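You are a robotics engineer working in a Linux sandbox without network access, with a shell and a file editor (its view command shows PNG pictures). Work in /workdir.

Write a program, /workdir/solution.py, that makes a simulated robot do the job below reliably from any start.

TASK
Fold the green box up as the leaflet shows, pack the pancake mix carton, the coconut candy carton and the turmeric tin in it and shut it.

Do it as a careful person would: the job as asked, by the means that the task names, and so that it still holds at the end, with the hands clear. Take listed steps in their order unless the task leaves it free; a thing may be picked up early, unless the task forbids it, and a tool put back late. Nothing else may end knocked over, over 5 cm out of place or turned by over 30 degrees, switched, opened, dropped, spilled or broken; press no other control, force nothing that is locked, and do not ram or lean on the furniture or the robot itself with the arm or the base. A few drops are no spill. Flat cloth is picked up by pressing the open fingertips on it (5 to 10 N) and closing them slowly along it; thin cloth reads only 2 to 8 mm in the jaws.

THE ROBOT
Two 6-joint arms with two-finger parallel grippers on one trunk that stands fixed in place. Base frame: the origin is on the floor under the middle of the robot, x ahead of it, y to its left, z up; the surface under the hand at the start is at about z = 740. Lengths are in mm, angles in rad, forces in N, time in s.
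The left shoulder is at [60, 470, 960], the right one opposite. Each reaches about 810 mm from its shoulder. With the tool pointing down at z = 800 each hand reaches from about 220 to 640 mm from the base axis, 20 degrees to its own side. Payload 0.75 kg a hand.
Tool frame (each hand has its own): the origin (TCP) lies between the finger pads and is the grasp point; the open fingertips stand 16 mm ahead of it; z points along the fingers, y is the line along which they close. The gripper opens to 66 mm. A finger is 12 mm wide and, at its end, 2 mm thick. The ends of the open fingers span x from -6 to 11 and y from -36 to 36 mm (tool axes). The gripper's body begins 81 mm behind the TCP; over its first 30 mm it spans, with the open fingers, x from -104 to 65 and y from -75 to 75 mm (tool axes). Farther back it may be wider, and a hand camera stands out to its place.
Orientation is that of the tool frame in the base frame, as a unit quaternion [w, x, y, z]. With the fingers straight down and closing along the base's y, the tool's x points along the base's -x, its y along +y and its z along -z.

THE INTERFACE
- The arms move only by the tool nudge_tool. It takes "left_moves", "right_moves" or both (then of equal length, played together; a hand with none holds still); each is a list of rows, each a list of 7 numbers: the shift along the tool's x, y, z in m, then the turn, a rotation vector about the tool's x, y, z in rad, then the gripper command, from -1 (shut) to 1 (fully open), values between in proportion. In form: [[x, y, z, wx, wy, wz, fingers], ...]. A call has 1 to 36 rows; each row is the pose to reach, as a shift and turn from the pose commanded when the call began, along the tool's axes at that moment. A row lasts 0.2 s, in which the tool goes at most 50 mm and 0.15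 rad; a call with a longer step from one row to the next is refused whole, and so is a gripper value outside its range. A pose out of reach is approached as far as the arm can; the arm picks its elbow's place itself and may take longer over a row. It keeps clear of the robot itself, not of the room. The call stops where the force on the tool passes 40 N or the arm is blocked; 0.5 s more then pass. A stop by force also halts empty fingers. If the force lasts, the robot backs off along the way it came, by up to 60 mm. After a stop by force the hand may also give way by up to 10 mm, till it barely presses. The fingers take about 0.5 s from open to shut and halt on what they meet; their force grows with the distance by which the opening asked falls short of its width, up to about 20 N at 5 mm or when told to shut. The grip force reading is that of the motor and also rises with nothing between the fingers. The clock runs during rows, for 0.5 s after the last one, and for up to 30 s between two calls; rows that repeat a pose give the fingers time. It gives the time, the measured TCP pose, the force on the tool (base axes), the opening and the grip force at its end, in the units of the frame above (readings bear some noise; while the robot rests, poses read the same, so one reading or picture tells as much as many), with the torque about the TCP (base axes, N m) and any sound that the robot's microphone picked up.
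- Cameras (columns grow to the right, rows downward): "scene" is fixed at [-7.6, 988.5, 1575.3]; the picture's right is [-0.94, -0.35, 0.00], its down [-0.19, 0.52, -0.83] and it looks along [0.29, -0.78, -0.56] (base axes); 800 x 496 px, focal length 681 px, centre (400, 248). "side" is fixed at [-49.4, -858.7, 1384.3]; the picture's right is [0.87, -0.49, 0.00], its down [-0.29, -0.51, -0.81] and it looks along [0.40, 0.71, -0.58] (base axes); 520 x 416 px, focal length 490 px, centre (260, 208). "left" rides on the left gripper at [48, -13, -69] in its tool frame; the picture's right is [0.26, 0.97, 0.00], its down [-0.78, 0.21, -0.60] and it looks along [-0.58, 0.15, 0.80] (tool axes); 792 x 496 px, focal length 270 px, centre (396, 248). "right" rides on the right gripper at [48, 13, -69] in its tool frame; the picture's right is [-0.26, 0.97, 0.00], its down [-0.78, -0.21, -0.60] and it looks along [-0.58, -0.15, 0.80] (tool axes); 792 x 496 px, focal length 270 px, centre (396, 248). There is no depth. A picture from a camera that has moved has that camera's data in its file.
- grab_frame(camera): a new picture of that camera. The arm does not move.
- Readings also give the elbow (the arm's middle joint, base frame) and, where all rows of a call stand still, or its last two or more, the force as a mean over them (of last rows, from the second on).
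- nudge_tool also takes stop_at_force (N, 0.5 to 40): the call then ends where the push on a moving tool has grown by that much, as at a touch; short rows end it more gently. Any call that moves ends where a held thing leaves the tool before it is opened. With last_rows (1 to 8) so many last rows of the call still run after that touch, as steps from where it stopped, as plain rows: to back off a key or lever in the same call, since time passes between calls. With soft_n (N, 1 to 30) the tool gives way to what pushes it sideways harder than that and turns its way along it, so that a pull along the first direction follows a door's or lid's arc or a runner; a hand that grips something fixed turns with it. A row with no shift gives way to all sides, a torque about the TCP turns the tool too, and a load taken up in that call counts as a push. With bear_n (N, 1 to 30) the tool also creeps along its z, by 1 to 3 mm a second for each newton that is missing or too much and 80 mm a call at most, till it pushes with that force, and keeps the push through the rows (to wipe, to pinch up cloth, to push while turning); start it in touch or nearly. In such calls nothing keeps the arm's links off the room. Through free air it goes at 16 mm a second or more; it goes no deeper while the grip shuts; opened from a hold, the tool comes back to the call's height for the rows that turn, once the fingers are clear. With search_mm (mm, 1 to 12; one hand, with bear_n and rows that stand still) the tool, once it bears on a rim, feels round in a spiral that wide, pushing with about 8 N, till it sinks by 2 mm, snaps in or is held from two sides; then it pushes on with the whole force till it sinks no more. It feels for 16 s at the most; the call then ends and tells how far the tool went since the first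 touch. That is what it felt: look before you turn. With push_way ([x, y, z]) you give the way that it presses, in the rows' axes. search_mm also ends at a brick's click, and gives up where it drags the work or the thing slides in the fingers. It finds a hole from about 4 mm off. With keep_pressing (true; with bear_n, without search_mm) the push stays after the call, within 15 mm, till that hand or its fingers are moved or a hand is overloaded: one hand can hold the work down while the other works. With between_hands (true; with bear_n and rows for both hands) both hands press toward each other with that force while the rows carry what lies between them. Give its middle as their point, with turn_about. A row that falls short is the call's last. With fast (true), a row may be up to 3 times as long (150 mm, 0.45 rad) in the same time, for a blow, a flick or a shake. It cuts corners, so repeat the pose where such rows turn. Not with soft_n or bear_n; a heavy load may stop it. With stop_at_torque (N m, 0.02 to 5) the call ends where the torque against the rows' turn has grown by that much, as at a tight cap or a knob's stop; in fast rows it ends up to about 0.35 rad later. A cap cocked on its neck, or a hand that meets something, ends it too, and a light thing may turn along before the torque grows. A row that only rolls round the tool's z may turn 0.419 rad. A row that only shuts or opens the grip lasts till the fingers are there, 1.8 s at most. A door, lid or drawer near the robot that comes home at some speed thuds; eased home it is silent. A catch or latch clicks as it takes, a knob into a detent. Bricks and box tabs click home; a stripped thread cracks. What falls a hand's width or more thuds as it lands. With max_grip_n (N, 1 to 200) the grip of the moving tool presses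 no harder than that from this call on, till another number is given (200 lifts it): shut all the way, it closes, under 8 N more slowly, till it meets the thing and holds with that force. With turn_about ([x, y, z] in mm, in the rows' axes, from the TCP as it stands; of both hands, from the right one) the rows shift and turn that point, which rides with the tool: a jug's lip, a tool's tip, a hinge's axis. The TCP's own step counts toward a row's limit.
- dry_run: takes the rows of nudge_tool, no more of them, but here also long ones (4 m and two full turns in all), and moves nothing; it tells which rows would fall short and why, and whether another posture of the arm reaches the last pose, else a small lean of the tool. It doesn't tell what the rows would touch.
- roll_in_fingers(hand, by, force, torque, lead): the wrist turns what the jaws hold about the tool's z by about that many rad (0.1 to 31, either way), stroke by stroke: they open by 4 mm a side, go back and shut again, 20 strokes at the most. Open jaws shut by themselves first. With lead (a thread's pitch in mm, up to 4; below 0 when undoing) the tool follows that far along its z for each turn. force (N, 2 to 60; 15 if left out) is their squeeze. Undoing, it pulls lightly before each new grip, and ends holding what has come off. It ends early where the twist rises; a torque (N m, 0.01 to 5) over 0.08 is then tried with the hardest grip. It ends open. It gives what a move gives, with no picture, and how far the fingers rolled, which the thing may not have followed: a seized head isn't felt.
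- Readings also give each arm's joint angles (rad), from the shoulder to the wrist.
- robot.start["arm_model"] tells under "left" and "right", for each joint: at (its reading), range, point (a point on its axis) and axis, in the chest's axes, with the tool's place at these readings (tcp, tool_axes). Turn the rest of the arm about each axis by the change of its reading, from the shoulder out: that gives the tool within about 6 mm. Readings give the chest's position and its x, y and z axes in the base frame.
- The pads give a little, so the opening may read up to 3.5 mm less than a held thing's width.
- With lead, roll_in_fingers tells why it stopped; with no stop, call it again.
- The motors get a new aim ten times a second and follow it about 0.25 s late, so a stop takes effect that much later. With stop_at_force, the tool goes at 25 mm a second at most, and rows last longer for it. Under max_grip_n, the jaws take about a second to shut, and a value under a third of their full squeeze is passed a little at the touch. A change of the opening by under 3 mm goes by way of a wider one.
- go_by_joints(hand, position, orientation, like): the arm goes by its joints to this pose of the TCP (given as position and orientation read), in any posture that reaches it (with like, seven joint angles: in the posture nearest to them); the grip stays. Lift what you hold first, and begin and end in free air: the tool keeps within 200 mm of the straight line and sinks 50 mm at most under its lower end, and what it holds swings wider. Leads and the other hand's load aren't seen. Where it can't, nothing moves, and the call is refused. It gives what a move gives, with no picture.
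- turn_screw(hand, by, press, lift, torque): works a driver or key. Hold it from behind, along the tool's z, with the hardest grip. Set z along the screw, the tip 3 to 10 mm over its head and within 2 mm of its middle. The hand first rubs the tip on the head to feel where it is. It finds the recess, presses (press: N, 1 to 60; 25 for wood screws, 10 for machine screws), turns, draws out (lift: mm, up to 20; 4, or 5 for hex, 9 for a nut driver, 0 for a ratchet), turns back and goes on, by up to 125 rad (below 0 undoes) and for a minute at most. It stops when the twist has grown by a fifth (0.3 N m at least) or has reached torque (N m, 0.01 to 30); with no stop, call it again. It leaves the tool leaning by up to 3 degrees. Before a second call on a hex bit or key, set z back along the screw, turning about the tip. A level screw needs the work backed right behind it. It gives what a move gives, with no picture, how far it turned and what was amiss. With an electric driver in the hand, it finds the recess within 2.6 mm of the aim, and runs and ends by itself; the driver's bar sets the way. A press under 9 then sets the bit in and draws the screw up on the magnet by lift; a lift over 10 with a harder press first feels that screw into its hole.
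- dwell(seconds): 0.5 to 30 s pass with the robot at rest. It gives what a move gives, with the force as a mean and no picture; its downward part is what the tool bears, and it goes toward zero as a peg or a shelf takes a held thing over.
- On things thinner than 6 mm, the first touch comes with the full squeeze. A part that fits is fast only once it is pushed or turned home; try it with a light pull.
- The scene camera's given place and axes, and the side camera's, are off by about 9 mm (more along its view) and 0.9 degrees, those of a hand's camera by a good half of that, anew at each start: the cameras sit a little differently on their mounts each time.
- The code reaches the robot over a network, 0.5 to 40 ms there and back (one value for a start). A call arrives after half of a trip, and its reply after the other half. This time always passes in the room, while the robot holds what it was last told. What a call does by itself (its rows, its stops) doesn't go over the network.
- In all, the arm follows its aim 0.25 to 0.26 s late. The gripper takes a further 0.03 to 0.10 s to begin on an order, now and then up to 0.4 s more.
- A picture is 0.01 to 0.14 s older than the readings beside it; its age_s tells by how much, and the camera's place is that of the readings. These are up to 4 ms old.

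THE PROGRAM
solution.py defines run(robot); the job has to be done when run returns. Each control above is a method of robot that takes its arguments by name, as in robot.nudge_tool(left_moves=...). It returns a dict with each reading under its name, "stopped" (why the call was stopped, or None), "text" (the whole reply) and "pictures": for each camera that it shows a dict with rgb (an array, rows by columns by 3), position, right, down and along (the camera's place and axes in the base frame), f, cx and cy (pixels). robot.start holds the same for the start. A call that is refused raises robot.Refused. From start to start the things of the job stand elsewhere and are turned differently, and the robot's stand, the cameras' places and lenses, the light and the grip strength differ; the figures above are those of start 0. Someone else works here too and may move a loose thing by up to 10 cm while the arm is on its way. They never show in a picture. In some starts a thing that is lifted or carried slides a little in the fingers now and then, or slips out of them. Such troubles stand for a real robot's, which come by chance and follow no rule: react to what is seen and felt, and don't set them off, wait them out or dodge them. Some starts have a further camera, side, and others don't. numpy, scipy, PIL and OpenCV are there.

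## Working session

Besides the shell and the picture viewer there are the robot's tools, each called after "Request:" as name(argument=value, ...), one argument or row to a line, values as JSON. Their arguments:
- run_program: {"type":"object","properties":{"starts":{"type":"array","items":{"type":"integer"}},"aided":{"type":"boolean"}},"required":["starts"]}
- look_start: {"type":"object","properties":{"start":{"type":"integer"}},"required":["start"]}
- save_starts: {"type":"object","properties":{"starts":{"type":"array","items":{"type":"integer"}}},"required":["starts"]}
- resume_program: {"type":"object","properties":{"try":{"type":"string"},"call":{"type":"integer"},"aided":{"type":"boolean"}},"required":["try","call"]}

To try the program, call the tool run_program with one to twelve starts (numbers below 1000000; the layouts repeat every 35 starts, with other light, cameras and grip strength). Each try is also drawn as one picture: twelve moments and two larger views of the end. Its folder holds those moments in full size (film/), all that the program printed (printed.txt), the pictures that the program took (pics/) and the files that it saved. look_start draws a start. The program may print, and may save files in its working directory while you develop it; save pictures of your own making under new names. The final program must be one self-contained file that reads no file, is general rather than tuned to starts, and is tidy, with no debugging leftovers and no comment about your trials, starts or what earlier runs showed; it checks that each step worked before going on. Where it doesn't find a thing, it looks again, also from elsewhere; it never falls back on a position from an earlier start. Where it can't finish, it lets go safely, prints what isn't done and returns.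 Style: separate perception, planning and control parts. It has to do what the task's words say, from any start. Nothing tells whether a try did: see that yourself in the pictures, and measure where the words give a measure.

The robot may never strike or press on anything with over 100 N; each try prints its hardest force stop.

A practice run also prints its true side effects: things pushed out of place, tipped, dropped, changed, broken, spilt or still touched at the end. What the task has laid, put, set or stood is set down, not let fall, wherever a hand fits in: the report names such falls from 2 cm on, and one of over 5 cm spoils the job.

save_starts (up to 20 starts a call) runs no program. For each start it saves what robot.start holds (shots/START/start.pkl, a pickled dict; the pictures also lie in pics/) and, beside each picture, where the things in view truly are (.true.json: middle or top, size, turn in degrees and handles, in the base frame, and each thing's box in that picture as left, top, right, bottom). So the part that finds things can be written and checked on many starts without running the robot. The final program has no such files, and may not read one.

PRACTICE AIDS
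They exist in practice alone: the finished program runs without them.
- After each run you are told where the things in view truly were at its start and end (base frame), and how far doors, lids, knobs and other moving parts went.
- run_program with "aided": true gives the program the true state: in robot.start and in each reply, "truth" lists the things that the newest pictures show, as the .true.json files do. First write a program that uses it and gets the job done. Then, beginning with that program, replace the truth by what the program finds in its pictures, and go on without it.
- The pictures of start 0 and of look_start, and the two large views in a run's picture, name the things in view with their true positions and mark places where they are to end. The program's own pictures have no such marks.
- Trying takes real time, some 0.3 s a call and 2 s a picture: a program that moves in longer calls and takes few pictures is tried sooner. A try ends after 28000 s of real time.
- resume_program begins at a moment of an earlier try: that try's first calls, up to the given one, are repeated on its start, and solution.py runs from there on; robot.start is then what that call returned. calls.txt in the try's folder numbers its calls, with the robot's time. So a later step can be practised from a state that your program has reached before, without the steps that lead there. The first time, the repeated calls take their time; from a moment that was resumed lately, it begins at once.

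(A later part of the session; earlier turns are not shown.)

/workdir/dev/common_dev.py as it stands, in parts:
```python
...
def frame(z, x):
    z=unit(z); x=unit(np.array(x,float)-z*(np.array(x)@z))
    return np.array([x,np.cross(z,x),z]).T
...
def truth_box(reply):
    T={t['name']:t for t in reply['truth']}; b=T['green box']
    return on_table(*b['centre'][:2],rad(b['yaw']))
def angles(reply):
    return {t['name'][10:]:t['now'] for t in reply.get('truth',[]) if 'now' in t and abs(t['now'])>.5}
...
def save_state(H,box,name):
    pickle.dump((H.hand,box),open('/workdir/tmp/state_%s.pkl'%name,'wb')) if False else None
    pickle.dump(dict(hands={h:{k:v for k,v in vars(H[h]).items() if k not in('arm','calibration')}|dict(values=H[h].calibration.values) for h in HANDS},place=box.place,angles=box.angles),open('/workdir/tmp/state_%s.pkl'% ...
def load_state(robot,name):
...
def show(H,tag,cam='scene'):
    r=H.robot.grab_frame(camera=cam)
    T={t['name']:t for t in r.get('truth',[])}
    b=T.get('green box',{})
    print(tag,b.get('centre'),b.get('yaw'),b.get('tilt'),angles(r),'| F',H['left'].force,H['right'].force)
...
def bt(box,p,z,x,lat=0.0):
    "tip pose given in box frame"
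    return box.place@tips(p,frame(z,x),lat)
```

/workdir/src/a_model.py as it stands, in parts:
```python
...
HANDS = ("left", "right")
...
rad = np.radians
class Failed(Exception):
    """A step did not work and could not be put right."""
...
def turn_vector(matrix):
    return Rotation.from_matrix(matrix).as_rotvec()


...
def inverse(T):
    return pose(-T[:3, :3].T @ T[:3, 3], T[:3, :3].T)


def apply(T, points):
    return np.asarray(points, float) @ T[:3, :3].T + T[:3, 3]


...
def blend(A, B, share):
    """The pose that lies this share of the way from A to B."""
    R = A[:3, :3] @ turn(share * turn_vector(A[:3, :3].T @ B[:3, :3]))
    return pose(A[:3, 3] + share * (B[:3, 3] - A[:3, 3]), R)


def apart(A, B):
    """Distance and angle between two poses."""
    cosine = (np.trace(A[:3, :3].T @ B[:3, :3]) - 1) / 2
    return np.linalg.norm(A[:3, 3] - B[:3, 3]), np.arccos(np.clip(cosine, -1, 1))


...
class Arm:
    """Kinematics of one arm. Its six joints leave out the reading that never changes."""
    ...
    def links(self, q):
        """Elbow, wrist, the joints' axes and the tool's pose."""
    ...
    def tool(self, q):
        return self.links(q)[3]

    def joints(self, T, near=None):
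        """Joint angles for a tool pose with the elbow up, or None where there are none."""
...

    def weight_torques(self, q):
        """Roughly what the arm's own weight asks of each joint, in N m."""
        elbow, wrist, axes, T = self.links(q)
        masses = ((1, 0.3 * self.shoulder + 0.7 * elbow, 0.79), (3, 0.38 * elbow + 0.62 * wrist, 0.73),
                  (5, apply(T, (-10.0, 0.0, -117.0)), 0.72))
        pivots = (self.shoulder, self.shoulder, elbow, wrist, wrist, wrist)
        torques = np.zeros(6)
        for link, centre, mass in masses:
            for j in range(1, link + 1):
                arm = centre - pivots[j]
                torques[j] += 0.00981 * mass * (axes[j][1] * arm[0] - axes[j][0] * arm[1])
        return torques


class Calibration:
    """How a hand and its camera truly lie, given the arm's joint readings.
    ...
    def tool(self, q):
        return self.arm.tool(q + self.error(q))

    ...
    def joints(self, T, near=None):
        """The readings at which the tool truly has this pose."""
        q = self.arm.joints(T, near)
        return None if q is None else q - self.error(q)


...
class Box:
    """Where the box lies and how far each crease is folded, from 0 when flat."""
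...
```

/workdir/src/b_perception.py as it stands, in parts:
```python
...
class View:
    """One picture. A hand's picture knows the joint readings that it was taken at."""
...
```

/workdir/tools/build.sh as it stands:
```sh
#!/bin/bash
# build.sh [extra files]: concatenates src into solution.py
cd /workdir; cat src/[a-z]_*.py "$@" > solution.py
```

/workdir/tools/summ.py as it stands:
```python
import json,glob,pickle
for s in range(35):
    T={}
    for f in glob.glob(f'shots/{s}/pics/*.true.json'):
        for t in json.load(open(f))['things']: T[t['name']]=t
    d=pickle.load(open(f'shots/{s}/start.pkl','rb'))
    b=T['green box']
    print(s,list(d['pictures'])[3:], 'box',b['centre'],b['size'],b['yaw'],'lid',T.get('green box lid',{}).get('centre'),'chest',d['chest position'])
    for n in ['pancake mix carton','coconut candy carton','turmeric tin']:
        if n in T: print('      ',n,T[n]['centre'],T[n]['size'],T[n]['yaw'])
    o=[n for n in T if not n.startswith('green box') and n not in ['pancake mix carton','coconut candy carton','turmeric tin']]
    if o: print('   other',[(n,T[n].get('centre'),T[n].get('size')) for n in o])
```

View /workdir/start0/pics/000_scene.png

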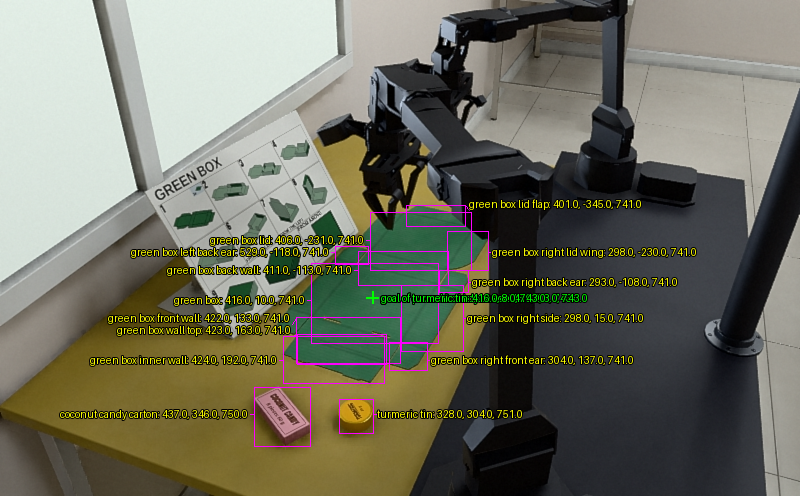

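```bash
cd /workdir; ls runs/012_start12 runs/012_start12/pics; cat runs/012_start12/printed.txt; python3 tools/summ.py | head -40; python3 -c "
import json
d=json.load(open('shots/12/pics/000_scene.true.json'))
for t in d['things']: print(json.dumps(t)[:700])
"
```

```text
runs/012_start12:
calls.txt
film
film.png
pics
printed.txt
solution.py

runs/012_start12/pics:
045_left.json
045_left.png
062_left.json
062_left.png
065_left.json
065_left.png
081_left.json
081_left.png
084_left.json
084_left.png
over [ 82.4 -45.8  12.7] [148.5 -46.4   9.4] 66.1 [ 1.6 -2.8 -1.8] {} [459.0, 78.0, 741.0]
down [ 82.5 -45.3   4.5] [148.4 -46.5   0.8] 66.1 [-2.9  7.1 21.2] {} [459.0, 78.0, 741.0]
shut [ 91.8 -45.4   3.6] [148.  -46.4   0.8] 56.3 [-7.9  5.6 23.9] {} [458.0, 78.0, 741.0]
0 [ 90.9 -42.5   3.7] [141.4 -42.7   3.5] 50.5 [-4.   4.6  8.4] {} [461.0, 76.0, 741.0]
-3 [ 94.9 -42.5   4. ] [129.4 -42.7   5.5] 34.5 [-0.1  2.5  8.6] {} [458.0, 77.0, 742.0]
-6 [103.5 -43.1   4. ] [121.4 -43.1   5.6] 18.0 [-1.7  1.   4.7] {} [453.0, 78.0, 741.0]
-10 [114.5 -43.6   3.9] [114.5 -43.6   3.9] 0.0 [-2.4  2.2  4.2] {} [449.0, 78.0, 741.0]
-15 [115.7 -45.1   4.6] [115.7 -45.1   4.6] 0.0 [-3.3  3.2  1. ] {} [449.0, 78.0, 741.0]
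-20 [114.7 -44.4   7.7] [114.7 -44.4   7.7] 0.0 [-2.9  2.2  1.2] {} [449.0, 78.0, 741.0]
-30 [113.1 -44.7  11.9] [113.1 -44.7  11.9] 0.0 [-3.2  3.8  1.1] {} [449.0, 78.0, 741.0]
end [449.0, 78.0, 741.0] -173.0 0 {} | F [-3.2  3.8  1.1] [ 0.5 -0.3 -0.3]
let go [460.0, 75.0, 741.0] -173.0 0 {} | F [ 2.6 -4.1 -1.5] [ 0.3 -0.4  0.2]
over [ 81.9 -46.5  12.6] [147.9 -47.3   9.3] 66.1 [-2.3  2.8  0.8] {} [460.0, 75.0, 741.0]
down [ 80.5 -44.4   4.4] [146.5 -45.6   0.9] 66.1 [-8.   9.1 15.4] {} [460.0, 75.0, 741.0]
shut [ 91.1 -39.9   4. ] [135.7 -39.9   1.3] 44.7 [-5.1  4.6  9.2] {} [468.0, 75.0, 741.0]
0 [ 91.2 -39.8   4.6] [135.9 -39.9   4. ] 44.7 [-0.8  0.9  6.9] {'right side': 3.0} [468.0, 75.0, 741.0]
-3 [ 91.5 -40.1   4.8] [135.8 -40.4   6.5] 44.4 [-2.4  2.1  9.6] {'right side': 5.7} [468.0, 75.0, 741.0]
-6 [ 98.5 -41.8   4.1] [126.5 -42.    6.8] 28.1 [0.7 0.3 5. ] {} [463.0, 77.0, 742.0]
-10 [113.2 -43.    4.1] [113.2 -43.    4.1] 0.0 [0.8 1.5 2.9] {} [455.0, 78.0, 741.0]
-15 [115.2 -43.8   4.1] [115.2 -43.8   4.1] 0.0 [-2.5  2.7  2.2] {} [454.0, 78.0, 741.0]
-20 [115.7 -44.3   4.3] [115.7 -44.3   4.3] 0.0 [-2.9  2.9  2.3] {} [454.0, 78.0, 741.0]
-30 [113.9 -43.9   8.1] [113.9 -43.9   8.1] 0.0 [-4.   2.9  0.7] {} [454.0, 78.0, 741.0]
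end [454.0, 78.0, 741.0] -171.0 0 {} | F [-4.   2.9  0.7] [-0.7  0.6 -0.5]
let go [471.0, 73.0, 741.0] -172.0 0 {'right back ear': 0.6} | F [ 3.  -2.7 -1.3] [ 0.3 -0.4 -0.4]
0 ['side'] box [416.0, 10.0, 741.0] [183.0, 193.0, 3.0] 178.0 lid [406.0, -231.0, 741.0] chest [-0.2, -0.1, 959.7]
       pancake mix carton [409.0, -531.0, 752.0] [130.0, 55.0, 24.0] 136.0
       coconut candy carton [437.0, 346.0, 750.0] [100.0, 45.0, 20.0] 148.0
       turmeric tin [328.0, 304.0, 751.0] [54.0, 54.0, 22.0] -40.0
1 ['side'] box [449.0, 106.0, 741.0] [183.0, 193.0, 3.0] 178.0 lid [439.0, -135.0, 741.0] chest [-0.2, 0.1, 960.1]
       pancake mix carton [502.0, -442.0, 752.0] [130.0, 55.0, 24.0] 96.0
       coconut candy carton [494.0, 388.0, 750.0] [100.0, 45.0, 20.0] -168.0
       turmeric tin [654.0, 269.0, 751.0] [54.0, 54.0, 22.0] -119.0
2 ['side'] box [452.0, 101.0, 741.0] [183.0, 193.0, 3.0] 147.0 lid [319.0, -100.0, 741.0] chest [-0.2, 0.1, 960.1]
       pancake mix carton [420.0, -397.0, 752.0] [130.0, 55.0, 24.0] -48.0
       coconut candy carton [411.0, 419.0, 750.0] [100.0, 45.0, 20.0] 164.0
       turmeric tin [608.0, 330.0, 751.0] [54.0, 54.0, 22.0] -38.0
3 ['side'] box [420.0, 112.0, 741.0] [183.0, 193.0, 3.0] -168.0 lid [472.0, -124.0, 741.0] chest [-0.2, 0.2, 960.0]
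       pancake mix carton [468.0, -513.0, 752.0] [130.0, 55.0, 24.0] 20.0
       coconut candy carton [435.0, 426.0, 750.0] [100.0, 45.0, 20.0] 11.0
       turmeric tin [325.0, 366.0, 751.0] [54.0, 54.0, 22.0] 13.0
4 ['side'] box [423.0, 87.0, 741.0] [183.0, 193.0, 3.0] -173.0 lid [452.0, -152.0, 741.0] chest [-0.1, 0.2, 960.1]
       pancake mix carton [592.0, -499.0, 752.0] [130.0, 55.0, 24.0] 161.0
       coconut candy carton [668.0, 226.0, 750.0] [100.0, 45.0, 20.0] -174.0
       turmeric tin [463.0, 376.0, 751.0] [54.0, 54.0, 22.0] -68.0
5 ['side'] box [364.0, 50.0, 741.0] [183.0, 193.0, 3.0] 176.0 lid [349.0, -191.0, 741.0] chest [-0.2, -0.0, 960.0]
       pancake mix carton [433.0, -427.0, 752.0] [130.0, 55.0, 24.0] -94.0
       coconut candy carton [317.0, 367.0, 750.0] [100.0, 45.0, 20.0] 100.0
       turmeric tin [559.0, 310.0, 751.0] [54.0, 54.0, 22.0] 131.0
6 ['side'] box [475.0, -29.0, 741.0] [183.0, 193.0, 3.0] 168.0 lid [424.0, -265.0, 741.0] chest [0.0, -0.1, 960.2]
       pancake mix carton [598.0, -497.0, 752.0] [130.0, 55.0, 24.0] -169.0
       coconut candy carton [672.0, 263.0, 750.0] [100.0, 45.0, 20.0] -105.0
       turmeric tin [482.0, 308.0, 751.0] [54.0, 54.0, 22.0] -50.0
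7 ['side'] box [452.0, 101.0, 741.0] [183.0, 193.0, 3.0] -176.0 lid [469.0, -140.0, 741.0] chest [-0.0, -0.1, 959.9]
       pancake mix carton [520.0, -404.0, 752.0] [130.0, 55.0, 24.0] -113.0
       coconut candy carton [541.0, 428.0, 750.0] [100.0, 45.0, 20.0] -63.0
       turmeric tin [312.0, 407.0, 751.0] [54.0, 54.0, 22.0] 28.0
8 ['side'] box [409.0, 0.0, 741.0] [183.0, 193.0, 3.0] -172.0 lid [444.0, -239.0, 741.0] chest [0.3, -0.2, 959.9]
       pancake mix carton [355.0, -446.0, 752.0] [130.0, 55.0, 24.0] 140.0
       coconut candy carton [418.0, 303.0, 750.0] [100.0, 45.0, 20.0] 114.0
       turmeric tin [301.0, 274.0, 751.0] [54.0, 54.0, 22.0] 2.0
9 ['side'] box [332.0, 31.0, 741.0] [183.0, 193.0, 3.0] 144.0 lid [191.0, -166.0, 741.0] chest [-0.0, 0.0, 960.1]
       pancake mix carton [544.0, -431.0, 752.0] [130.0, 55.0, 24.0] -118.0
       coconut candy carton [399.0, 324.0, 750.0] [100.0, 45.0, 20.0] -102.0
       turmeric tin [314.0, 377.0, 751.0] [54.0, 54.0, 22.0] 150.0
{"name": "green box", "centre": [459.0, 78.0, 741.0], "size": [183.0, 193.0, 3.0], "yaw": -175.0, "tilt": 0, "foot_top_z": [740.0, 743.0], "box": [370, 179, 483, 251]}
{"name": "pancake mix carton", "centre": [408.0, -432.0, 752.0], "size": [130.0, 55.0, 24.0], "yaw": -172.0, "tilt": 0, "foot_top_z": [740.0, 764.0], "box": [433, 399, 535, 470]}
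{"name": "green box inside", "top": [459.0, 76.0, 743.0], "size": [156.0, 156.0], "yaw": -175.0}
{"name": "coconut candy carton", "centre": [631.0, 349.0, 750.0], "size": [100.0, 45.0, 20.0], "yaw": -27.0, "tilt": 0, "foot_top_z": [740.0, 760.0], "box": [442, 125, 485, 146]}
{"name": "turmeric tin", "centre": [300.0, 374.0, 751.0], "size": [54.0, 54.0, 22.0], "yaw": -114.0, "tilt": 0, "foot_top_z": [740.0, 762.0], "box": [320, 134, 342, 153]}
{"name": "green box right back ear", "centre": [353.0, -55.0, 741.0], "handles": [[359.0, -77.0, 741.0]], "moves": "turns", "axis": [-1.0, -0.09, 0.0], "pivot": [349.0, -26.0, 741.0], "now": 0.0, "shut_open": [90.0, 0.0], "box": [372, 250, 405, 275]}
{"name": "green box right lid wing", "centre": [374.0, -176.0, 741.0], "handles": [[359.0, -190.0, 741.0]], "moves": "turns", "axis": [-0.09, 1.0, 0.0], "pivot": [395.0, -171.0, 741.0], "now": 0.0, "shut_open": [90.0, 0.0], "box": [395, 270, 443, 341]}
{"name": "green box back wall", "centre": [470.0, -45.0, 741.0], "moves": "turns", "axis": [-1.0, -0.09, 0.0], "pivot": [468.0, -18.0, 741.0], "now": -0.0, "shut_open": [90.0, 0.0], "box": [398, 232, 495, 269]}
{"name": "green box right front ear", "centre": [330.0, 189.0, 741.0], "handles": [[332.0, 212.0, 741.0]], "moves": "turns", "axis": [1.0, 0.09, 0.0], "pivot": [332.0, 160.0, 741.0], "now": -0.0, "shut_open": [90.0, 0.0], "box": [344, 179, 369, 198]}
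{"name": "green box right side", "centre": [341.0, 67.0, 741.0], "moves": "turns", "axis": [-0.09, 1.0, 0.0], "pivot": [368.0, 69.0, 741.0], "now": 0.0, "shut_open": [90.0, 0.0], "box": [347, 194, 397, 256]}
{"name": "green box lid", "centre": [481.0, -162.0, 741.0], "moves": "turns", "axis": [-1.0, -0.09, 0.0], "pivot": [473.0, -71.0, 741.0], "now": 0.0, "shut_open": [90.0, 0.0], "box": [409, 250, 539, 344]}
{"name": "green box inner wall", "centre": [441.0, 260.0, 741.0], "handles": [[440.0, 278.0, 741.0]], "moves": "turns", "axis": [1.0, 0.09, 0.0], "pivot": [444.0, 234.0, 741.0], "now": -0.0, "shut_open": [90.0, 0.0], "box": [360, 154, 436, 178]}
{"name": "green box wall top", "centre": [444.0, 230.0, 741.0], "moves": "turns", "axis": [1.0, 0.09, 0.0], "pivot": [444.0, 227.0, 741.0], "now": -0.0, "shut_open": [90.0, 0.0], "box": [364, 165, 438, 180]}
{"name": "green box front wall", "centre": [447.0, 201.0, 741.0], "moves": "turns", "axis": [1.0, 0.09, 0.0], "pivot": [449.0, 174.0, 741.0], "now": -0.0, "shut_open": [90.0, 0.0], "box": [363, 167, 447, 193]}
{"name": "green box lid flap", "centre": [492.0, -275.0, 741.0], "handles": [[494.0, -290.0, 741.0]], "moves": "turns", "axis": [-1.0, -0.09, 0.0], "pivot": [490.0, -253.0, 741.0], "now": 0.0, "shut_open": [90.0, 0.0], "box": [448, 319, 544, 363]}
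{"name": "green box left back ear", "centre": [588.0, -33.0, 741.0], "handles": [[579.0, -56.0, 741.0]], "moves": "turns", "axis": [-1.0, -0.09, 0.0], "pivot": [586.0, -4.0, 741.0], "now": 0.0, "shut_open": [90.0, 0.0], "box": [484, 226, 515, 251]}Exception ignored on flushing sys.stdout:
BrokenPipeError: [Errno 32] Broken pipe
```

```bash
cd /workdir; python3 - <<'E'
import re
s=open('src/a_model.py').read()
s=s.replace('''    def weight_torques(self, q):''','''    def levers(self, q, point):
        """How fast a point that rides on the tool moves with each joint, one row a joint."""
        elbow, wrist, axes, _ = self.links(q)
        return np.cross(axes, point - np.array([self.shoulder, self.shoulder, elbow, wrist, wrist, wrist]))

    def weight_torques(self, q):''')
open('src/a_model.py','w').write(s)
E
cat > src/d_control.py <<'E'

# =====================================================================================
# CONTROL: the two hands
# =====================================================================================

class Way:
    """A way point: the tool's true pose, the opening, and the force that a point of the tool exerts."""

    def __init__(self, T, grip=None, push=(0, 0, 0), at=(5, 0, 16)):
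        self.T, self.grip, self.push, self.at = T, grip, np.array(push, float), np.array(at, float)


class Hand:
    """One arm's state: what it was told, what it reads, and how far its joints trail."""

    STIFFNESS = np.array([230.0, 230.0, 230.0, 115.0, 115.0, 60.0]) * 1000

    def __init__(self, name, start):
        self.name = name
        self.arm = Arm(name, start)
        self.calibration = Calibration(self.arm)
        self.read(start)
        self.told = self.aim = self.q = np.array(start["arm_model"][name]["at"])[Arm.JOINTS]
        self.way = np.zeros(6)
        self.strain = np.zeros(6)
        self.grip = 66.0
        self.trail = {1: np.array([-.003, -.009, -.007, -.005, -.002, -.005]),
                      -1: np.array([.003, .0048, .003, .005, .007, .005])}

    def read(self, reply):
        q = np.array(reply[self.name + "_joint angles"])[Arm.JOINTS]
        tcp = self.arm.tool(q)[:3, 3]
        J = self.arm.levers(q, tcp)
        self.q = q + J @ np.linalg.solve(J.T @ J + 1e5 * np.eye(3), reply[self.name + "_position"] - tcp)
        self.force = np.array(reply[self.name + "_wrist_force"])
        self.moment = np.array(reply[self.name + "_moment"])
        self.width = reply[self.name + "_grip_width"]

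    @property
    def pose(self):
        """Where the tool truly is."""
        return self.calibration.tool(self.q)

    @property
    def goal(self):
        """Where the tool was last sent."""
        return self.calibration.tool(self.aim)

    def strain_for(self, q, way):
        """How far beyond their places the joints have to be told, to exert a way point's force."""
        return self.arm.levers(q, apply(self.arm.tool(q), way.at)) @ way.push / self.STIFFNESS

    def trail_scale(self, q, way):
        """A shoulder that lifts trails in proportion to the weight that it bears."""
        scale = np.ones(6)
        if way[1] < 0:
            scale[1] = max(self.arm.weight_torques(q)[1], 2.0)
        return scale

    def expected_trail(self, q, way):
        return np.where(way > 0, self.trail[1], np.where(way < 0, self.trail[-1], 0)) * self.trail_scale(q, way)

    def learn_trail(self, joints):
        """Take in how far the given joints trail after a move through free air."""
        seen = (self.q - self.told) / self.trail_scale(self.q, self.way)
        for j in np.flatnonzero(joints):
            self.trail[self.way[j]][j] += 0.35 * (seen[j] - self.trail[self.way[j]][j])


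class Hands:
    """Moves the hands along paths of true poses, making up for the joints' friction."""

    def __init__(self, robot):
        self.robot = robot
        self.hand = {name: Hand(name, robot.start) for name in HANDS}
        self.heard = ""
        self.log = []

    def __getitem__(self, name):
        return self.hand[name]

    def look(self, camera):
        picture = self.robot.grab_frame(camera=camera)["pictures"][camera]
        if camera in HANDS:
            return View(picture, self[camera].calibration, self[camera].q)
        return View(picture)

    def move(self, paths, step=25.0, free=True, **options):
        """Play paths (hand: list of poses or way points) together, way point by way point."""
        paths = {h: [w if isinstance(w, Way) else Way(w) for w in path] for h, path in paths.items()}
        count = max(len(path) for path in paths.values())
        now = {h: (self[h].goal, self[h].aim, self[h].grip, self[h].strain) for h in paths}
        rows = {h: [] for h in paths}
        for k in range(count):
            targets = {h: path[min(k, len(path) - 1)] for h, path in paths.items()}
            gaps = np.array([apart(now[h][0], targets[h].T) for h in paths])
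            pieces = int(max(gaps[:, 0].max() / step, gaps[:, 1].max() / min(0.1, step / 120))) + 1
            for h, way in targets.items():
                start, q, grip_was, strain_was = now[h]
                grip = grip_was if way.grip is None else way.grip
                for share in np.arange(1, pieces + 1) / pieces:
                    q = self[h].calibration.joints(blend(start, way.T, share), q)
                    if q is None:
                        raise Failed(f"the {h} hand cannot reach {np.round(way.T[:3, 3])}")
                    strain = strain_was + (self[h].strain_for(q, way) - strain_was) * share
                    rows[h].append((q, grip_was + (grip - grip_was) * share, strain))
                now[h] = (way.T, q, grip, strain)
        return self.play(rows, free, **options)

    def swing(self, name, T, grip=None):
        """Go to a pose by the shortest way in joint angles."""
        hand = self[name]
        q = hand.calibration.joints(T)
        if q is None:
            raise Failed(f"the {name} hand cannot reach {np.round(T[:3, 3])}")
        count = int(np.abs(q - hand.aim).max() / 0.09) + 2
        grip = hand.grip if grip is None else grip
        return self.play({name: [(hand.aim + (q - hand.aim) * i / count, grip, np.zeros(6))
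                                 for i in range(1, count + 1)]})

    def play(self, rows, free=True, **options):
        """Send rows of joint angles, openings and strains, each joint told ahead by what it will trail."""
        orders, travel = {}, {}
        for h, path in rows.items():
            hand = self[h]
            orders[h], travel[h], loose, mark = [], np.zeros(6), hand.told - hand.strain, hand.aim.copy()
            for q, grip, strain in path:
                change = q - mark
                moves = np.abs(change) > np.where(change * hand.way > 0, 0.0, 0.0015)
                way = np.where(moves, np.sign(change), hand.way)
                travel[h] = np.where(way == hand.way, travel[h], 0) + np.abs(change) * moves
                loose = np.where(moves, q - hand.expected_trail(q, way), loose)
                mark, hand.way = np.where(moves, q, mark), way
                orders[h].append((loose + strain, grip))
            hand.aim, hand.strain = path[-1][0], path[-1][2]
        reply = self.send(orders, **options)
        if free and not reply["stopped"]:
            for h in rows:
                if not self[h].strain.any():
                    self[h].learn_trail((travel[h] > 0.03) & (self[h].way != 0))
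        return reply

    def send(self, orders, **options):
        """Turn orders into the robot's rows, in as many calls as it takes."""
        names = list(orders)
        last = {h: self[h].told for h in names}
        steps = []
        for k in range(len(orders[names[0]])):
            gaps = np.array([apart(self[h].arm.tool(last[h]), self[h].arm.tool(orders[h][k][0])) for h in names])
            pieces = int(max(gaps[:, 0].max() / 46, gaps[:, 1].max() / 0.135)) + 1
            for i in range(1, pieces + 1):
                steps.append({h: (last[h] + (orders[h][k][0] - last[h]) * i / pieces, orders[h][k][1]) for h in names})
            last = {h: orders[h][k][0] for h in names}
        for first in range(0, len(steps), 36):
            batch, moves = steps[first:first + 36], {}
            for h in names:
                back = inverse(self[h].arm.tool(self[h].told))
                shifts = [(back @ self[h].arm.tool(s[h][0]), s[h][1]) for s in batch]
                moves[h + "_moves"] = [[*map(float, D[:3, 3] / 1000), *map(float, turn_vector(D[:3, :3])),
                                        float(np.clip(grip / 33 - 1, -1, 1))] for D, grip in shifts]
                self[h].told, self[h].grip = batch[-1][h]
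            reply = self.robot.nudge_tool(**moves, **options)
            self.take(reply)
            if reply["stopped"] or "out of reach" in reply["text"]:
                print("stopped:", reply["stopped"], [l for l in reply["text"].split("\n") if "reach" in l])  # DEBUG
                for h in names:
                    self[h].told = self[h].aim = self[h].q
                    self[h].way, self[h].strain = np.zeros(6), np.zeros(6)
                break
            for h in names: self.log.append((h, self[h].told, self[h].q, self[h].force, self[h].moment, self[h].way))  # DEBUG
        return reply

    def take(self, reply):
        self.reply = reply
        for hand in self.hand.values():
            hand.read(reply)
        for line in reply["text"].split("\n"):
            if "sound" in line or "click" in line or "heard" in line:
                self.heard += line + "\n"
                print("HEARD", line)  # DEBUG

    def settle(self, *names, within=0.8):
        """Take out what is left between goal and reading, in free air."""
        for _ in range(3):
            orders = {}
            for h in names:
                hand = self[h]
                distance, angle = apart(hand.pose, hand.goal)
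                if distance > within or angle > 0.015:
                    miss = hand.aim - hand.q
                    moves = np.abs(miss) > np.array([.001, .001, .0015, .004, .003, .008])
                    way = np.where(moves, np.sign(miss), hand.way)
                    told = np.where(way == hand.way, hand.told + miss * moves,
                                    hand.aim - 0.9 * hand.expected_trail(hand.aim, way))
                    hand.way = way
                    orders[h] = [(told, hand.grip)]
            if not orders:
                return
            self.send(orders)
E
cat >> dev/common_dev.py <<'E'
def stiffness(H):
    "regress joint torque on lag"
    rows=[]
    for h,told,q,F,M,way in H.log:
        a=H[h].arm; _,_,axes,T=a.links(q)
        rows.append((told-q, -(a.levers(q,T[:3,3])@F/1000+axes@M), a.weight_torques(q)))
    d,t,g=map(np.array,zip(*rows))
    K=[]
    for j in range(6):
        A=np.c_[d[:,j],g[:,j]]; c=np.linalg.lstsq(A,t[:,j],rcond=None)[0]; K.append(c[0])
        print('joint',j,np.round(c,2),'rms',np.round(np.std(t[:,j]-A@c),3),'of',np.round(np.std(t[:,j]),3))
    return np.array(K)
E
cat > dev/e4.py <<'E'
def run(robot):
    H,box=load_state(robot,'cal12')
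    y=-45; xl=[0,-1,0]
    sg=np.sign(frame([0,0,-1],xl)[0,1])
    def P(b,z,w,x,grip=None,f=0):
        zl=[-np.sin(rad(b)),0,-np.cos(rad(b))]
        return Way(bt(box,[x,y,z],zl,xl,-sg*w/2),grip,(0,0,-f),(5,-sg*w/2,16))
    def rep(t):
        T=inverse(box.place)@H['left'].pose; W=H['left'].width
        b=[x for x in H.reply['truth'] if x['name']=='green box']
        print(t,np.round(apply(T,[5,-sg*W/2,16]),1),np.round(apply(T,[5,sg*W/2,16]),1),W,H['left'].force,angles(H.reply),b and b[0]['centre'][:2])
    H.swing('left',P(2.5,100,66,81.5).T,66); H.look('left')
    for grip,f in ((8,22),(14,28)):
        x=81.5
        H.move({'left':[P(2,12,66,x,66)]}); H.settle('left')
        H.move({'left':[P(2,3,66,x),P(2,3,66,x,f=f/2),P(2,3,66,x,f=f)]},step=6,free=False); rep('down')
        H.move({'left':[P(2,3,63,x,0,f)]*3},free=False,max_grip_n=grip); rep('shut')
        for b in (-1,-5,-10,-16,-24,-32,-40):
            w=H['left'].width
            H.move({'left':[P(b,3,w,x,None,f)]},step=2,free=False); rep(b)
            if H['left'].width<40: break
        show(H,'end','left')
        H.move({'left':[P(b,3,w,x,66,f),P(b,3,66,x,66,5),P(b,30,66,x),P(0,80,66,x)]},free=False); show(H,'let go','left')
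        if angles(H.reply).get('right side',0)>4: break
        box=Box(truth_box(H.reply))
    stiffness(H)
    save_state(H,box,'e4')
    pickle.dump(H.log,open('log.pkl','wb'))
E
tools/build.sh dev/common_dev.py dev/e4.py
```

```text
(no output)
```

Request:
resume_program(
  try="runs/007_start12",
  call=32,
  aided=true,
)

```text
start 12: the program ran to its end; ended at 89 s after 24 calls; force stops 2, the hardest at 60 N; side effects: none; picture: runs/013_start12/film.png
truly, at the start (base frame, mm): green box middle [459.0, 78.0, 741.0], turned -175.0 degrees; pancake mix carton middle [408.0, -432.0, 752.0], turned -172.0 degrees; green box inside top [459.0, 76.0, 743.0], turned -175.0 degrees; coconut candy carton middle [631.0, 349.0, 750.0], turned -27.0 degrees; turmeric tin middle [300.0, 374.0, 751.0], turned -114.0 degrees; green box right back ear middle [353.0, -55.0, 741.0], turned to 0.0 degrees (shut 90.0, open 0.0); green box right lid wing middle [374.0, -176.0, 741.0], turned to 0.0 degrees (shut 90.0, open 0.0); green box back wall middle [470.0, -45.0, 741.0], turned to -0.0 degrees (shut 90.0, open 0.0); green box right front ear middle [330.0, 189.0, 741.0], turned to -0.0 degrees (shut 90.0, open 0.0); green box right side middle [341.0, 67.0, 741.0], turned to 0.0 degrees (shut 90.0, open 0.0); green box lid middle [481.0, -162.0, 741.0], turned to 0.0 degrees (shut 90.0, open 0.0); green box inner wall middle [441.0, 260.0, 741.0], turned to -0.0 degrees (shut 90.0, open 0.0); green box wall top middle [444.0, 230.0, 741.0], turned to -0.0 degrees (shut 90.0, open 0.0); green box front wall middle [447.0, 201.0, 741.0], turned to -0.0 degrees (shut 90.0, open 0.0); green box lid flap middle [492.0, -275.0, 741.0],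 turned to 0.0 degrees (shut 90.0, open 0.0); green box left back ear middle [588.0, -33.0, 741.0], turned to 0.0 degrees (shut 90.0, open 0.0)
truly, at the end (base frame, mm): green box middle [451.0, 77.0, 741.0], turned -174.0 degrees; pancake mix carton middle [408.0, -432.0, 752.0], turned -172.0 degrees; green box inside top [451.0, 76.0, 743.0], turned -174.0 degrees; coconut candy carton middle [631.0, 349.0, 750.0], turned -27.0 degrees; turmeric tin middle [300.0, 374.0, 751.0], turned -114.0 degrees; green box right side middle [333.0, 65.0, 744.0], turned to 5.5 degrees (shut 90.0, open 0.0); green box right front ear middle [321.0, 187.0, 744.0], turned to 0.0 degrees (shut 90.0, open 0.0); green box front wall middle [438.0, 200.0, 742.0], turned to 0.0 degrees (shut 90.0, open 0.0); green box right back ear middle [346.0, -57.0, 744.0], turned to 0.4 degrees (shut 90.0, open 0.0); green box inner wall middle [432.0, 259.0, 742.0], turned to -0.0 degrees (shut 90.0, open 0.0); green box back wall middle [463.0, -45.0, 742.0], turned to 0.0 degrees (shut 90.0, open 0.0); green box left side middle [568.0, 89.0, 742.0], turned to 0.1 degrees (shut 90.0, open 0.0); green box left front ear middle [556.0, 211.0, 742.0], turned to 0.1 degrees (shut 90.0, open 0.0); green box left back ear middle [581.0, -33.0, 742.0], turned to 0.4 degrees (shut 90.0, open 0.0); green box right lid wing middle [369.0, -177.0, 742.0], turned to 0.4 degrees (shut 90.0, open 0.0); green box lid middle [476.0, -163.0, 742.0], turned to -0.0 degrees (shut 90.0, open 0.0)
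truly, parts that move: green box right back ear turns from 90 (shut) to 0 (open) degrees: 0 at the start, 0 to 0.5 on the way, 0.4 at the end; green box right lid wing turns from 90 (shut) to 0 (open) degrees: 0 at the start, 0 to 0.4 on the way, 0.4 at the end; green box back wall turns from 90 (shut) to 0 (open) degrees: -0 at the start, -0 to 0.1 on the way, 0 at the end; green box right front ear turns from 90 (shut) to 0 (open) degrees: -0 at the start, -0 to -0 on the way, 0 at the end; green box right side turns from 90 (shut) to 0 (open) degrees: 0 at the start, 0 to 20.7 on the way, 5.5 at the end; green box lid turns from 90 (shut) to 0 (open) degrees: 0 at the start, -0.1 to 0 on the way, -0 at the end; green box inner wall turns from 90 (shut) to 0 (open) degrees: -0 at the start, -0 to -0 on the way, -0 at the end; green box wall top turns from 90 (shut) to 0 (open) degrees: -0 at the start, -0 to -0 on the way, -0 at the end
down [ 81.4 -45.9   3.8] [147.2 -44.9   1.4] 65.8 [-0.1 -2.1 37.3] {} [459.0, 78.0]
shut [ 81.6 -45.9   4. ] [143.4 -45.4   2. ] 61.8 [-0.9 -0.6 22.8] {} [459.0, 78.0]
-1 [ 81.9 -46.    3.8] [143.4 -45.9   4.9] 61.5 [-1.7  0.2 22.4] {'right side': 3.8} [459.0, 78.0]
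-5 [ 84.8 -46.9   4. ] [130.7 -47.1   7.9] 46.1 [ 4.9 -1.4 20.3] {'right side': 0.7} [456.0, 78.0]
-10 [ 90.7 -48.    4. ] [109.8 -48.    7.3] 19.4 [ 4.6  0.3 21. ] {'right side': 0.7} [451.0, 79.0]
end [451.0, 79.0, 741.0] -174.0 0 {'right side': 0.7} | F [ 4.6  0.3 21. ] [ 1.4 -0.1 -0.7]
stopped: stopped in row 1 (left hand): the force on the tool passed its limit at 46 N (the readings are from after the stop); the commanded pose is now the measured one []
let go [457.0, 76.0, 741.0] -174.0 0 {'right side': 0.7} | F [-0.1  0.5  0.4] [ 0.   0.2 -0.5]
down [ 79.8 -43.4   3.7] [145.8 -43.7   1.1] 66.1 [-1.1 -2.  35.3] {'right side': 0.7} [461.0, 75.0]
shut [ 80.9 -44.2   3.7] [139.1 -45.1   1.2] 58.3 [ 5.6 -5.3 26.9] {'right side': 0.7} [460.0, 75.0]
-1 [ 82.  -45.2   4. ] [139.9 -46.4   4.8] 58.0 [ 1.5 -2.6 24.7] {'right side': 4.3} [459.0, 76.0]
-5 [ 81.8 -45.3   4. ] [139.6 -46.4   8.7] 58.0 [ 1.6 -2.  24. ] {'right side': 8.6} [459.0, 76.0]
-10 [ 81.9 -45.5   3.9] [138.4 -46.6  13.6] 57.4 [ 0.2 -0.4 29.6] {'right side': 14.3} [459.0, 76.0]
-16 [ 81.9 -45.2   4.1] [136.8 -46.2  19.7] 57.1 [-1.   0.5 25.1] {'right side': 20.7} [459.0, 76.0]
-24 [ 92.4 -48.2   4.5] [116.5 -48.2  15.2] 26.4 [ 3.9 -1.5 21. ] {'right side': 5.5} [450.0, 78.0]
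end [450.0, 78.0, 741.0] -174.0 0 {'right side': 5.5} | F [ 3.9 -1.5 21. ] [ 0.   0.3 -0.5]
stopped: stopped in row 1 (left hand): the force on the tool passed its limit at 60 N (the readings are from after the stop); the commanded pose is now the measured one []
let go [451.0, 77.0, 741.0] -174.0 0 {'right side': 5.5} | F [ 2.1 -0.8 -0.4] [ 0.   0.1 -0.4]
joint 0 [113.59   0.  ] rms 0.425 of 0.666
joint 1 [186.43   0.  ] rms 2.742 of 6.222
joint 2 [314.32   0.32] rms 1.706 of 3.645
joint 3 [39.02  2.21] rms 0.268 of 0.435
joint 4 [60.81  6.02] rms 0.531 of 0.764
joint 5 [8.9  2.98] rms 0.094 of 0.122
```

```bash
cd /workdir; cat > tools/k1.py <<'E'
import sys,pickle; sys.path.insert(0,'/workdir')
from solution import *
np.set_printoptions(precision=2,suppress=True,linewidth=200)
s0=pickle.load(open('shots/0/start.pkl','rb'))
L=pickle.load(open(sys.argv[1]+'/log.pkl','rb'))
for h,told,q,F,M,way in L:
    a=Arm(h,s0); _,_,axes,T=a.links(q)
    print(np.round((told-q)*1000,1), -(a.levers(q,T[:3,3])@F/1000+axes@M), F,M)
E
python3 tools/k1.py runs/013_start12; cat runs/013_start12/calls.txt | tail -30
```

```text
[ 3.1 14.6 -7.3  3.9 -9.7 -7. ] [-0.33 -0.57 -1.43 -0.19 -0.87 -0.02] [-2.9  2.4 -0.1] [0.11 0.09 0.03]
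[ -3.7   9.7  12.5  10.  -15.3  -3.5] [-0.36  0.49  0.27 -0.06 -0.05  0.05] [-0.4 -0.6  1.2] [ 0.08  0.06 -0.05]
[-2.5 58.1 31.8 16.9 -8.7 -5.3] [-0.58 17.65  9.36  0.81  0.74 -0.04] [-0.1 -2.1 37.3] [ 0.47 -1.16  0.05]
[  0.3  58.6  17.3  10.3   3.4 -11. ] [-0.41 10.72  5.43  0.37  0.36 -0.08] [-0.9 -0.6 22.8] [ 0.16 -0.74  0.08]
[ -2.8  58.3  16.4  14.5   1.2 -12.9] [-0.49 10.39  4.91  0.26  0.1  -0.06] [-1.7  0.2 22.4] [ 0.13 -0.81  0.06]
[ 6.9 55.7 19.1 12.6  4.7  2.3] [ 1.21 10.5   6.49  0.61  1.02  0.13] [ 4.9 -1.4 20.3] [ 0.04 -0.57 -0.13]
[ 7.5 52.9 17.3  8.7  1.7  1.8] [ 1.65 10.3   5.65  0.3   0.14  0.04] [ 4.6  0.3 21. ] [ 0.16 -0.17 -0.07]
[  7.3 -28.2   6.3 -10.1  -7.   12.8] [ 0.32 -0.38  0.97  0.1   0.7  -0.01] [ 3.  -2.8 -2.3] [0.07 0.06 0.01]
[ 5.4 13.9 -6.6  0.8  0.7  0.8] [-0.06 -0.06 -1.05 -0.07 -0.63 -0.02] [-2.3  2.7  1.2] [-0.07 -0.03  0.02]
[ -4.1  12.7  -5.3  13.8  -6.6 -15.1] [-0.07 -0.35 -1.09  0.01 -0.69  0.03] [-1.8  2.2  0.7] [ 0.11  0.06 -0.03]
[-0.8 68.9 23.3 15.5  0.8 -4. ] [-0.92 16.85  8.84  0.68  0.76 -0.02] [-1.1 -2.  35.3] [ 0.36 -1.2   0.04]
[ 0.8 70.4 21.5 20.4 17.8  7.3] [ 0.29 14.47  9.74  1.12  2.19  0.25] [ 5.6 -5.3 26.9] [ 0.06 -1.01 -0.25]
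[-3.1 75.7 12.6 14.7 15.4 11.9] [-0.45 12.42  7.23  0.6   1.05  0.26] [ 1.5 -2.6 24.7] [ 0.09 -0.9  -0.26]
[-3.6 75.3 13.2 14.  12.1  7.7] [-0.33 12.11  6.89  0.54  0.86  0.34] [ 1.6 -2.  24. ] [ 0.09 -0.99 -0.34]
[-2.3 74.5 13.9  8.9  7.2 10.9] [-0.25 14.34  7.22  0.21  0.11  0.2 ] [ 0.2 -0.4 29.6] [ 0.19 -1.17 -0.21]
[-2.9 74.7 13.8  5.2  2.1  7.1] [-0.34 11.97  5.49 -0.2  -0.5   0.11] [-1.   0.5 25.1] [ 0.14 -1.02 -0.12]
[ 7.5 64.  10.5 -2.7  7.5  3.6] [ 0.91 10.68  5.73 -0.72 -0.25  0.06] [ 3.9 -1.5 21. ] [ 0.02 -0.36 -0.05]
27 50.2 s nudge_tool
28 50.2 s grab_frame
29 54.2 s nudge_tool
30 54.2 s grab_frame
31 57.2 s nudge_tool
32 58.7 s dwell
33 63.2 s nudge_tool
34 63.2 s grab_frame
35 64.6 s nudge_tool
36 66.0 s nudge_tool
37 67.1 s nudge_tool
38 68.5 s nudge_tool
39 70.6 s nudge_tool
40 72.7 s nudge_tool
41 72.7 s grab_frame
42 73.5 s nudge_tool
43 73.5 s grab_frame
44 74.7 s nudge_tool
45 75.4 s nudge_tool
46 76.1 s nudge_tool
47 77.5 s nudge_tool
48 78.6 s nudge_tool
49 80.0 s nudge_tool
50 81.5 s nudge_tool
51 83.8 s nudge_tool
52 85.7 s nudge_tool
53 88.2 s nudge_tool
54 88.3 s grab_frame
55 89.1 s nudge_tool
56 89.1 s grab_frame
```

```bash
cd /workdir; cat > dev/e4.py <<'E'
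def run(robot):
    H,box=load_state(robot,'cal12')
    y=-45; xl=[0,-1,0]
    sg=np.sign(frame([0,0,-1],xl)[0,1])
    def P(b,z,w,x,grip=None,f=0):
        zl=[-np.sin(rad(b)),0,-np.cos(rad(b))]
        return Way(bt(box,[x,y,z],zl,xl,-sg*w/2),grip,(0,0,-f),(5,-sg*w/2,16))
    def rep(t):
        T=inverse(box.place)@H['left'].pose; W=H['left'].width
        b=[x for x in H.reply['truth'] if x['name']=='green box']
        print(t,np.round(apply(T,[5,-sg*W/2,16]),1),np.round(apply(T,[5,sg*W/2,16]),1),W,H.reply['left_gripper_force'],H['left'].force,H['left'].moment,angles(H.reply),b and b[0]['centre'][:2])
    H.swing('left',P(2.5,100,66,81.5).T,66); H.look('left')
    f=26
    for k in range(3):
        x=81.5
        H.move({'left':[P(2,12,66,x,66)]}); H.settle('left')
        H.move({'left':[P(2,3,66,x),P(2,3,66,x,f=8),P(2,3,66,x,f=17)]},step=6,free=False); rep('down')
        H.move({'left':[P(2,3,61,x,0,17),P(2,3,60,x,0,20),P(2,3,59,x,0,f)]},free=False,max_grip_n=20); rep('shut')
        w=H['left'].width
        for bs in ((-5,-10,-15,-20),(-25,-30,-35,-40)):
            H.move({'left':[P(b,3,w,x,None,f) for b in bs]},step=4,free=False); rep(bs); b=bs[-1]
            if H['left'].width<20: break
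            w=H['left'].width
        T=H['left'].pose; up=pose((0,0,25))
        H.move({'left':[Way(T,None,(0,0,-5)),Way(up@T,66),P(0,80,66,x)]},free=False); show(H,'let go','left')
        box=Box(truth_box(H.reply))
        if angles(H.reply).get('right side',0)>40: break
    save_state(H,box,'e4')
E
tools/build.sh dev/common_dev.py dev/e4.py
```

```text
(no output)
```

Request:
resume_program(
  try="runs/007_start12",
  call=32,
  aided=true,
)

```text
start 12: the program ran to its end; ended at 94 s after 26 calls; force stops 2, the hardest at 40 N; side effects: none; picture: runs/014_start12/film.png
truly, at the start (base frame, mm): green box middle [459.0, 78.0, 741.0], turned -175.0 degrees; pancake mix carton middle [408.0, -432.0, 752.0], turned -172.0 degrees; green box inside top [459.0, 76.0, 743.0], turned -175.0 degrees; coconut candy carton middle [631.0, 349.0, 750.0], turned -27.0 degrees; turmeric tin middle [300.0, 374.0, 751.0], turned -114.0 degrees; green box right back ear middle [353.0, -55.0, 741.0], turned to 0.0 degrees (shut 90.0, open 0.0); green box right lid wing middle [374.0, -176.0, 741.0], turned to 0.0 degrees (shut 90.0, open 0.0); green box back wall middle [470.0, -45.0, 741.0], turned to -0.0 degrees (shut 90.0, open 0.0); green box right front ear middle [330.0, 189.0, 741.0], turned to -0.0 degrees (shut 90.0, open 0.0); green box right side middle [341.0, 67.0, 741.0], turned to 0.0 degrees (shut 90.0, open 0.0); green box lid middle [481.0, -162.0, 741.0], turned to 0.0 degrees (shut 90.0, open 0.0); green box inner wall middle [441.0, 260.0, 741.0], turned to -0.0 degrees (shut 90.0, open 0.0); green box wall top middle [444.0, 230.0, 741.0], turned to -0.0 degrees (shut 90.0, open 0.0); green box front wall middle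 [447.0, 201.0, 741.0], turned to -0.0 degrees (shut 90.0, open 0.0); green box lid flap middle [492.0, -275.0, 741.0], turned to 0.0 degrees (shut 90.0, open 0.0); green box left back ear middle [588.0, -33.0, 741.0], turned to 0.0 degrees (shut 90.0, open 0.0)
truly, at the end (base frame, mm): green box middle [453.0, 81.0, 741.0], turned -174.0 degrees; pancake mix carton middle [408.0, -432.0, 752.0], turned -172.0 degrees; coconut candy carton middle [631.0, 349.0, 750.0], turned -27.0 degrees; turmeric tin middle [300.0, 374.0, 751.0], turned -114.0 degrees; green box right side middle [335.0, 69.0, 742.0], turned to 0.7 degrees (shut 90.0, open 0.0); green box right front ear middle [323.0, 191.0, 742.0], turned to 0.5 degrees (shut 90.0, open 0.0); green box front wall middle [440.0, 204.0, 742.0], turned to 0.1 degrees (shut 90.0, open 0.0); green box right back ear middle [348.0, -53.0, 742.0], turned to 0.8 degrees (shut 90.0, open 0.0); green box inner wall middle [434.0, 263.0, 742.0], turned to 0.0 degrees (shut 90.0, open 0.0); green box back wall middle [466.0, -42.0, 742.0], turned to 0.0 degrees (shut 90.0, open 0.0); green box left side middle [570.0, 93.0, 742.0], turned to 0.0 degrees (shut 90.0, open 0.0); green box left front ear middle [558.0, 215.0, 742.0], turned to 0.1 degrees (shut 90.0, open 0.0); green box left back ear middle [583.0, -29.0, 742.0], turned to 0.3 degrees (shut 90.0, open 0.0); green box right lid wing middle [371.0, -174.0, 742.0], turned to 0.2 degrees (shut 90.0, open 0.0); green box lid middle [478.0, -159.0, 742.0], turned to -0.0 degrees (shut 90.0, open 0.0); green box lid flap middle [489.0, -272.0, 742.0], turned to 0.0 degrees (shut 90.0, open 0.0)
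truly, parts that move: green box right back ear turns from 90 (shut) to 0 (open) degrees: 0 at the start, 0 to 0.8 on the way, 0.8 at the end; green box right lid wing turns from 90 (shut) to 0 (open) degrees: 0 at the start, 0 to 0.2 on the way, 0.2 at the end; green box back wall turns from 90 (shut) to 0 (open) degrees: -0 at the start, -0 to 0.1 on the way, 0 at the end; green box right front ear turns from 90 (shut) to 0 (open) degrees: -0 at the start, -0 to 0.5 on the way, 0.5 at the end; green box right side turns from 90 (shut) to 0 (open) degrees: 0 at the start, 0 to 0.9 on the way, 0.7 at the end; green box lid turns from 90 (shut) to 0 (open) degrees: 0 at the start, -0.1 to 0 on the way, -0 at the end; green box inner wall turns from 90 (shut) to 0 (open) degrees: -0 at the start, -0 to -0 on the way, 0 at the end; green box wall top turns from 90 (shut) to 0 (open) degrees: -0 at the start, -0 to -0 on the way, -0 at the end
down [ 81.6 -45.8   3.8] [147.4 -44.5   1.3] 65.8 0.0 [-1.1 -2.4 30.6] [ 0.39 -0.91  0.07] {} [459.0, 78.0]
shut [ 83.9 -45.5   4. ] [143.3 -45.    2.1] 59.4 19.4 [-3.1 -1.  24.6] [ 0.11 -0.81  0.27] {'right side': 0.9} [458.0, 78.0]
(-5, -10, -15, -20) [102.8 -50.3   4.6] [109.3 -50.3   7. ] 7.0 0.0 [ 3.5  0.7 18.2] [-0.02 -0.19  0.03] {} [445.0, 82.0]
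stopped: stopped in row 2 (left hand): the force on the tool passed its limit at 40 N (the readings are from after the stop); the commanded pose is now the measured one []
let go [445.0, 80.0, 741.0] -173.0 0 {'right side': 0.6} | F [ 0.  -0.3 -0.1] [-0.3 -0.8  0.5]
down [ 80.1 -45.4   3.7] [145.6 -45.5   1.3] 65.5 0.0 [-1.  -3.1 29.9] [ 0.41 -0.86  0.04] {} [458.0, 77.0]
shut [ 84.1 -46.6   4. ] [132.4 -46.7   2.2] 48.4 17.6 [ 0.2 -0.8 22.9] [ 0.06 -0.69 -0.18] {} [455.0, 78.0]
(-5, -10, -15, -20) [101.4 -49.9   4. ] [101.4 -49.9   4. ] 0.0 20.5 [ 4.7 -0.1 17.5] [ 0.04  0.01 -0.07] {} [439.0, 82.0]
let go [464.0, 78.0, 741.0] -175.0 0 {'right back ear': 0.8} | F [ 2.7 -2.3 -1.1] [-0.1 -0.3  0. ]
down [ 80.3 -41.8   3.8] [146.1 -42.2   1. ] 65.8 0.7 [ 2.  -0.3 22.1] [ 0.31 -0.73  0.07] {'right back ear': 0.8} [464.0, 78.0]
shut [ 84.6 -42.5   3.8] [143.5 -42.7   1.9] 58.9 16.5 [-1.2 -4.5 25.3] [ 0.14 -0.69  0.05] {'right side': 0.9, 'right back ear': 0.8} [463.0, 78.0]
(-5, -10, -15, -20) [105.5 -50.1   4.4] [108.5 -50.1   5.6] 3.2 0.1 [1.1 0.6 9.2] [-0.05 -0.07  0.03] {'right side': 0.6, 'right back ear': 0.8} [448.0, 84.0]
stopped: stopped in row 3 (left hand): the force on the tool passed its limit at 40 N (the readings are from after the stop); the commanded pose is now the measured one []
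let go [453.0, 81.0, 741.0] -174.0 0 {'right side': 0.7, 'right back ear': 0.8} | F [-1.1  1.5  1.3] [-0.5  1.2  0.2]
```

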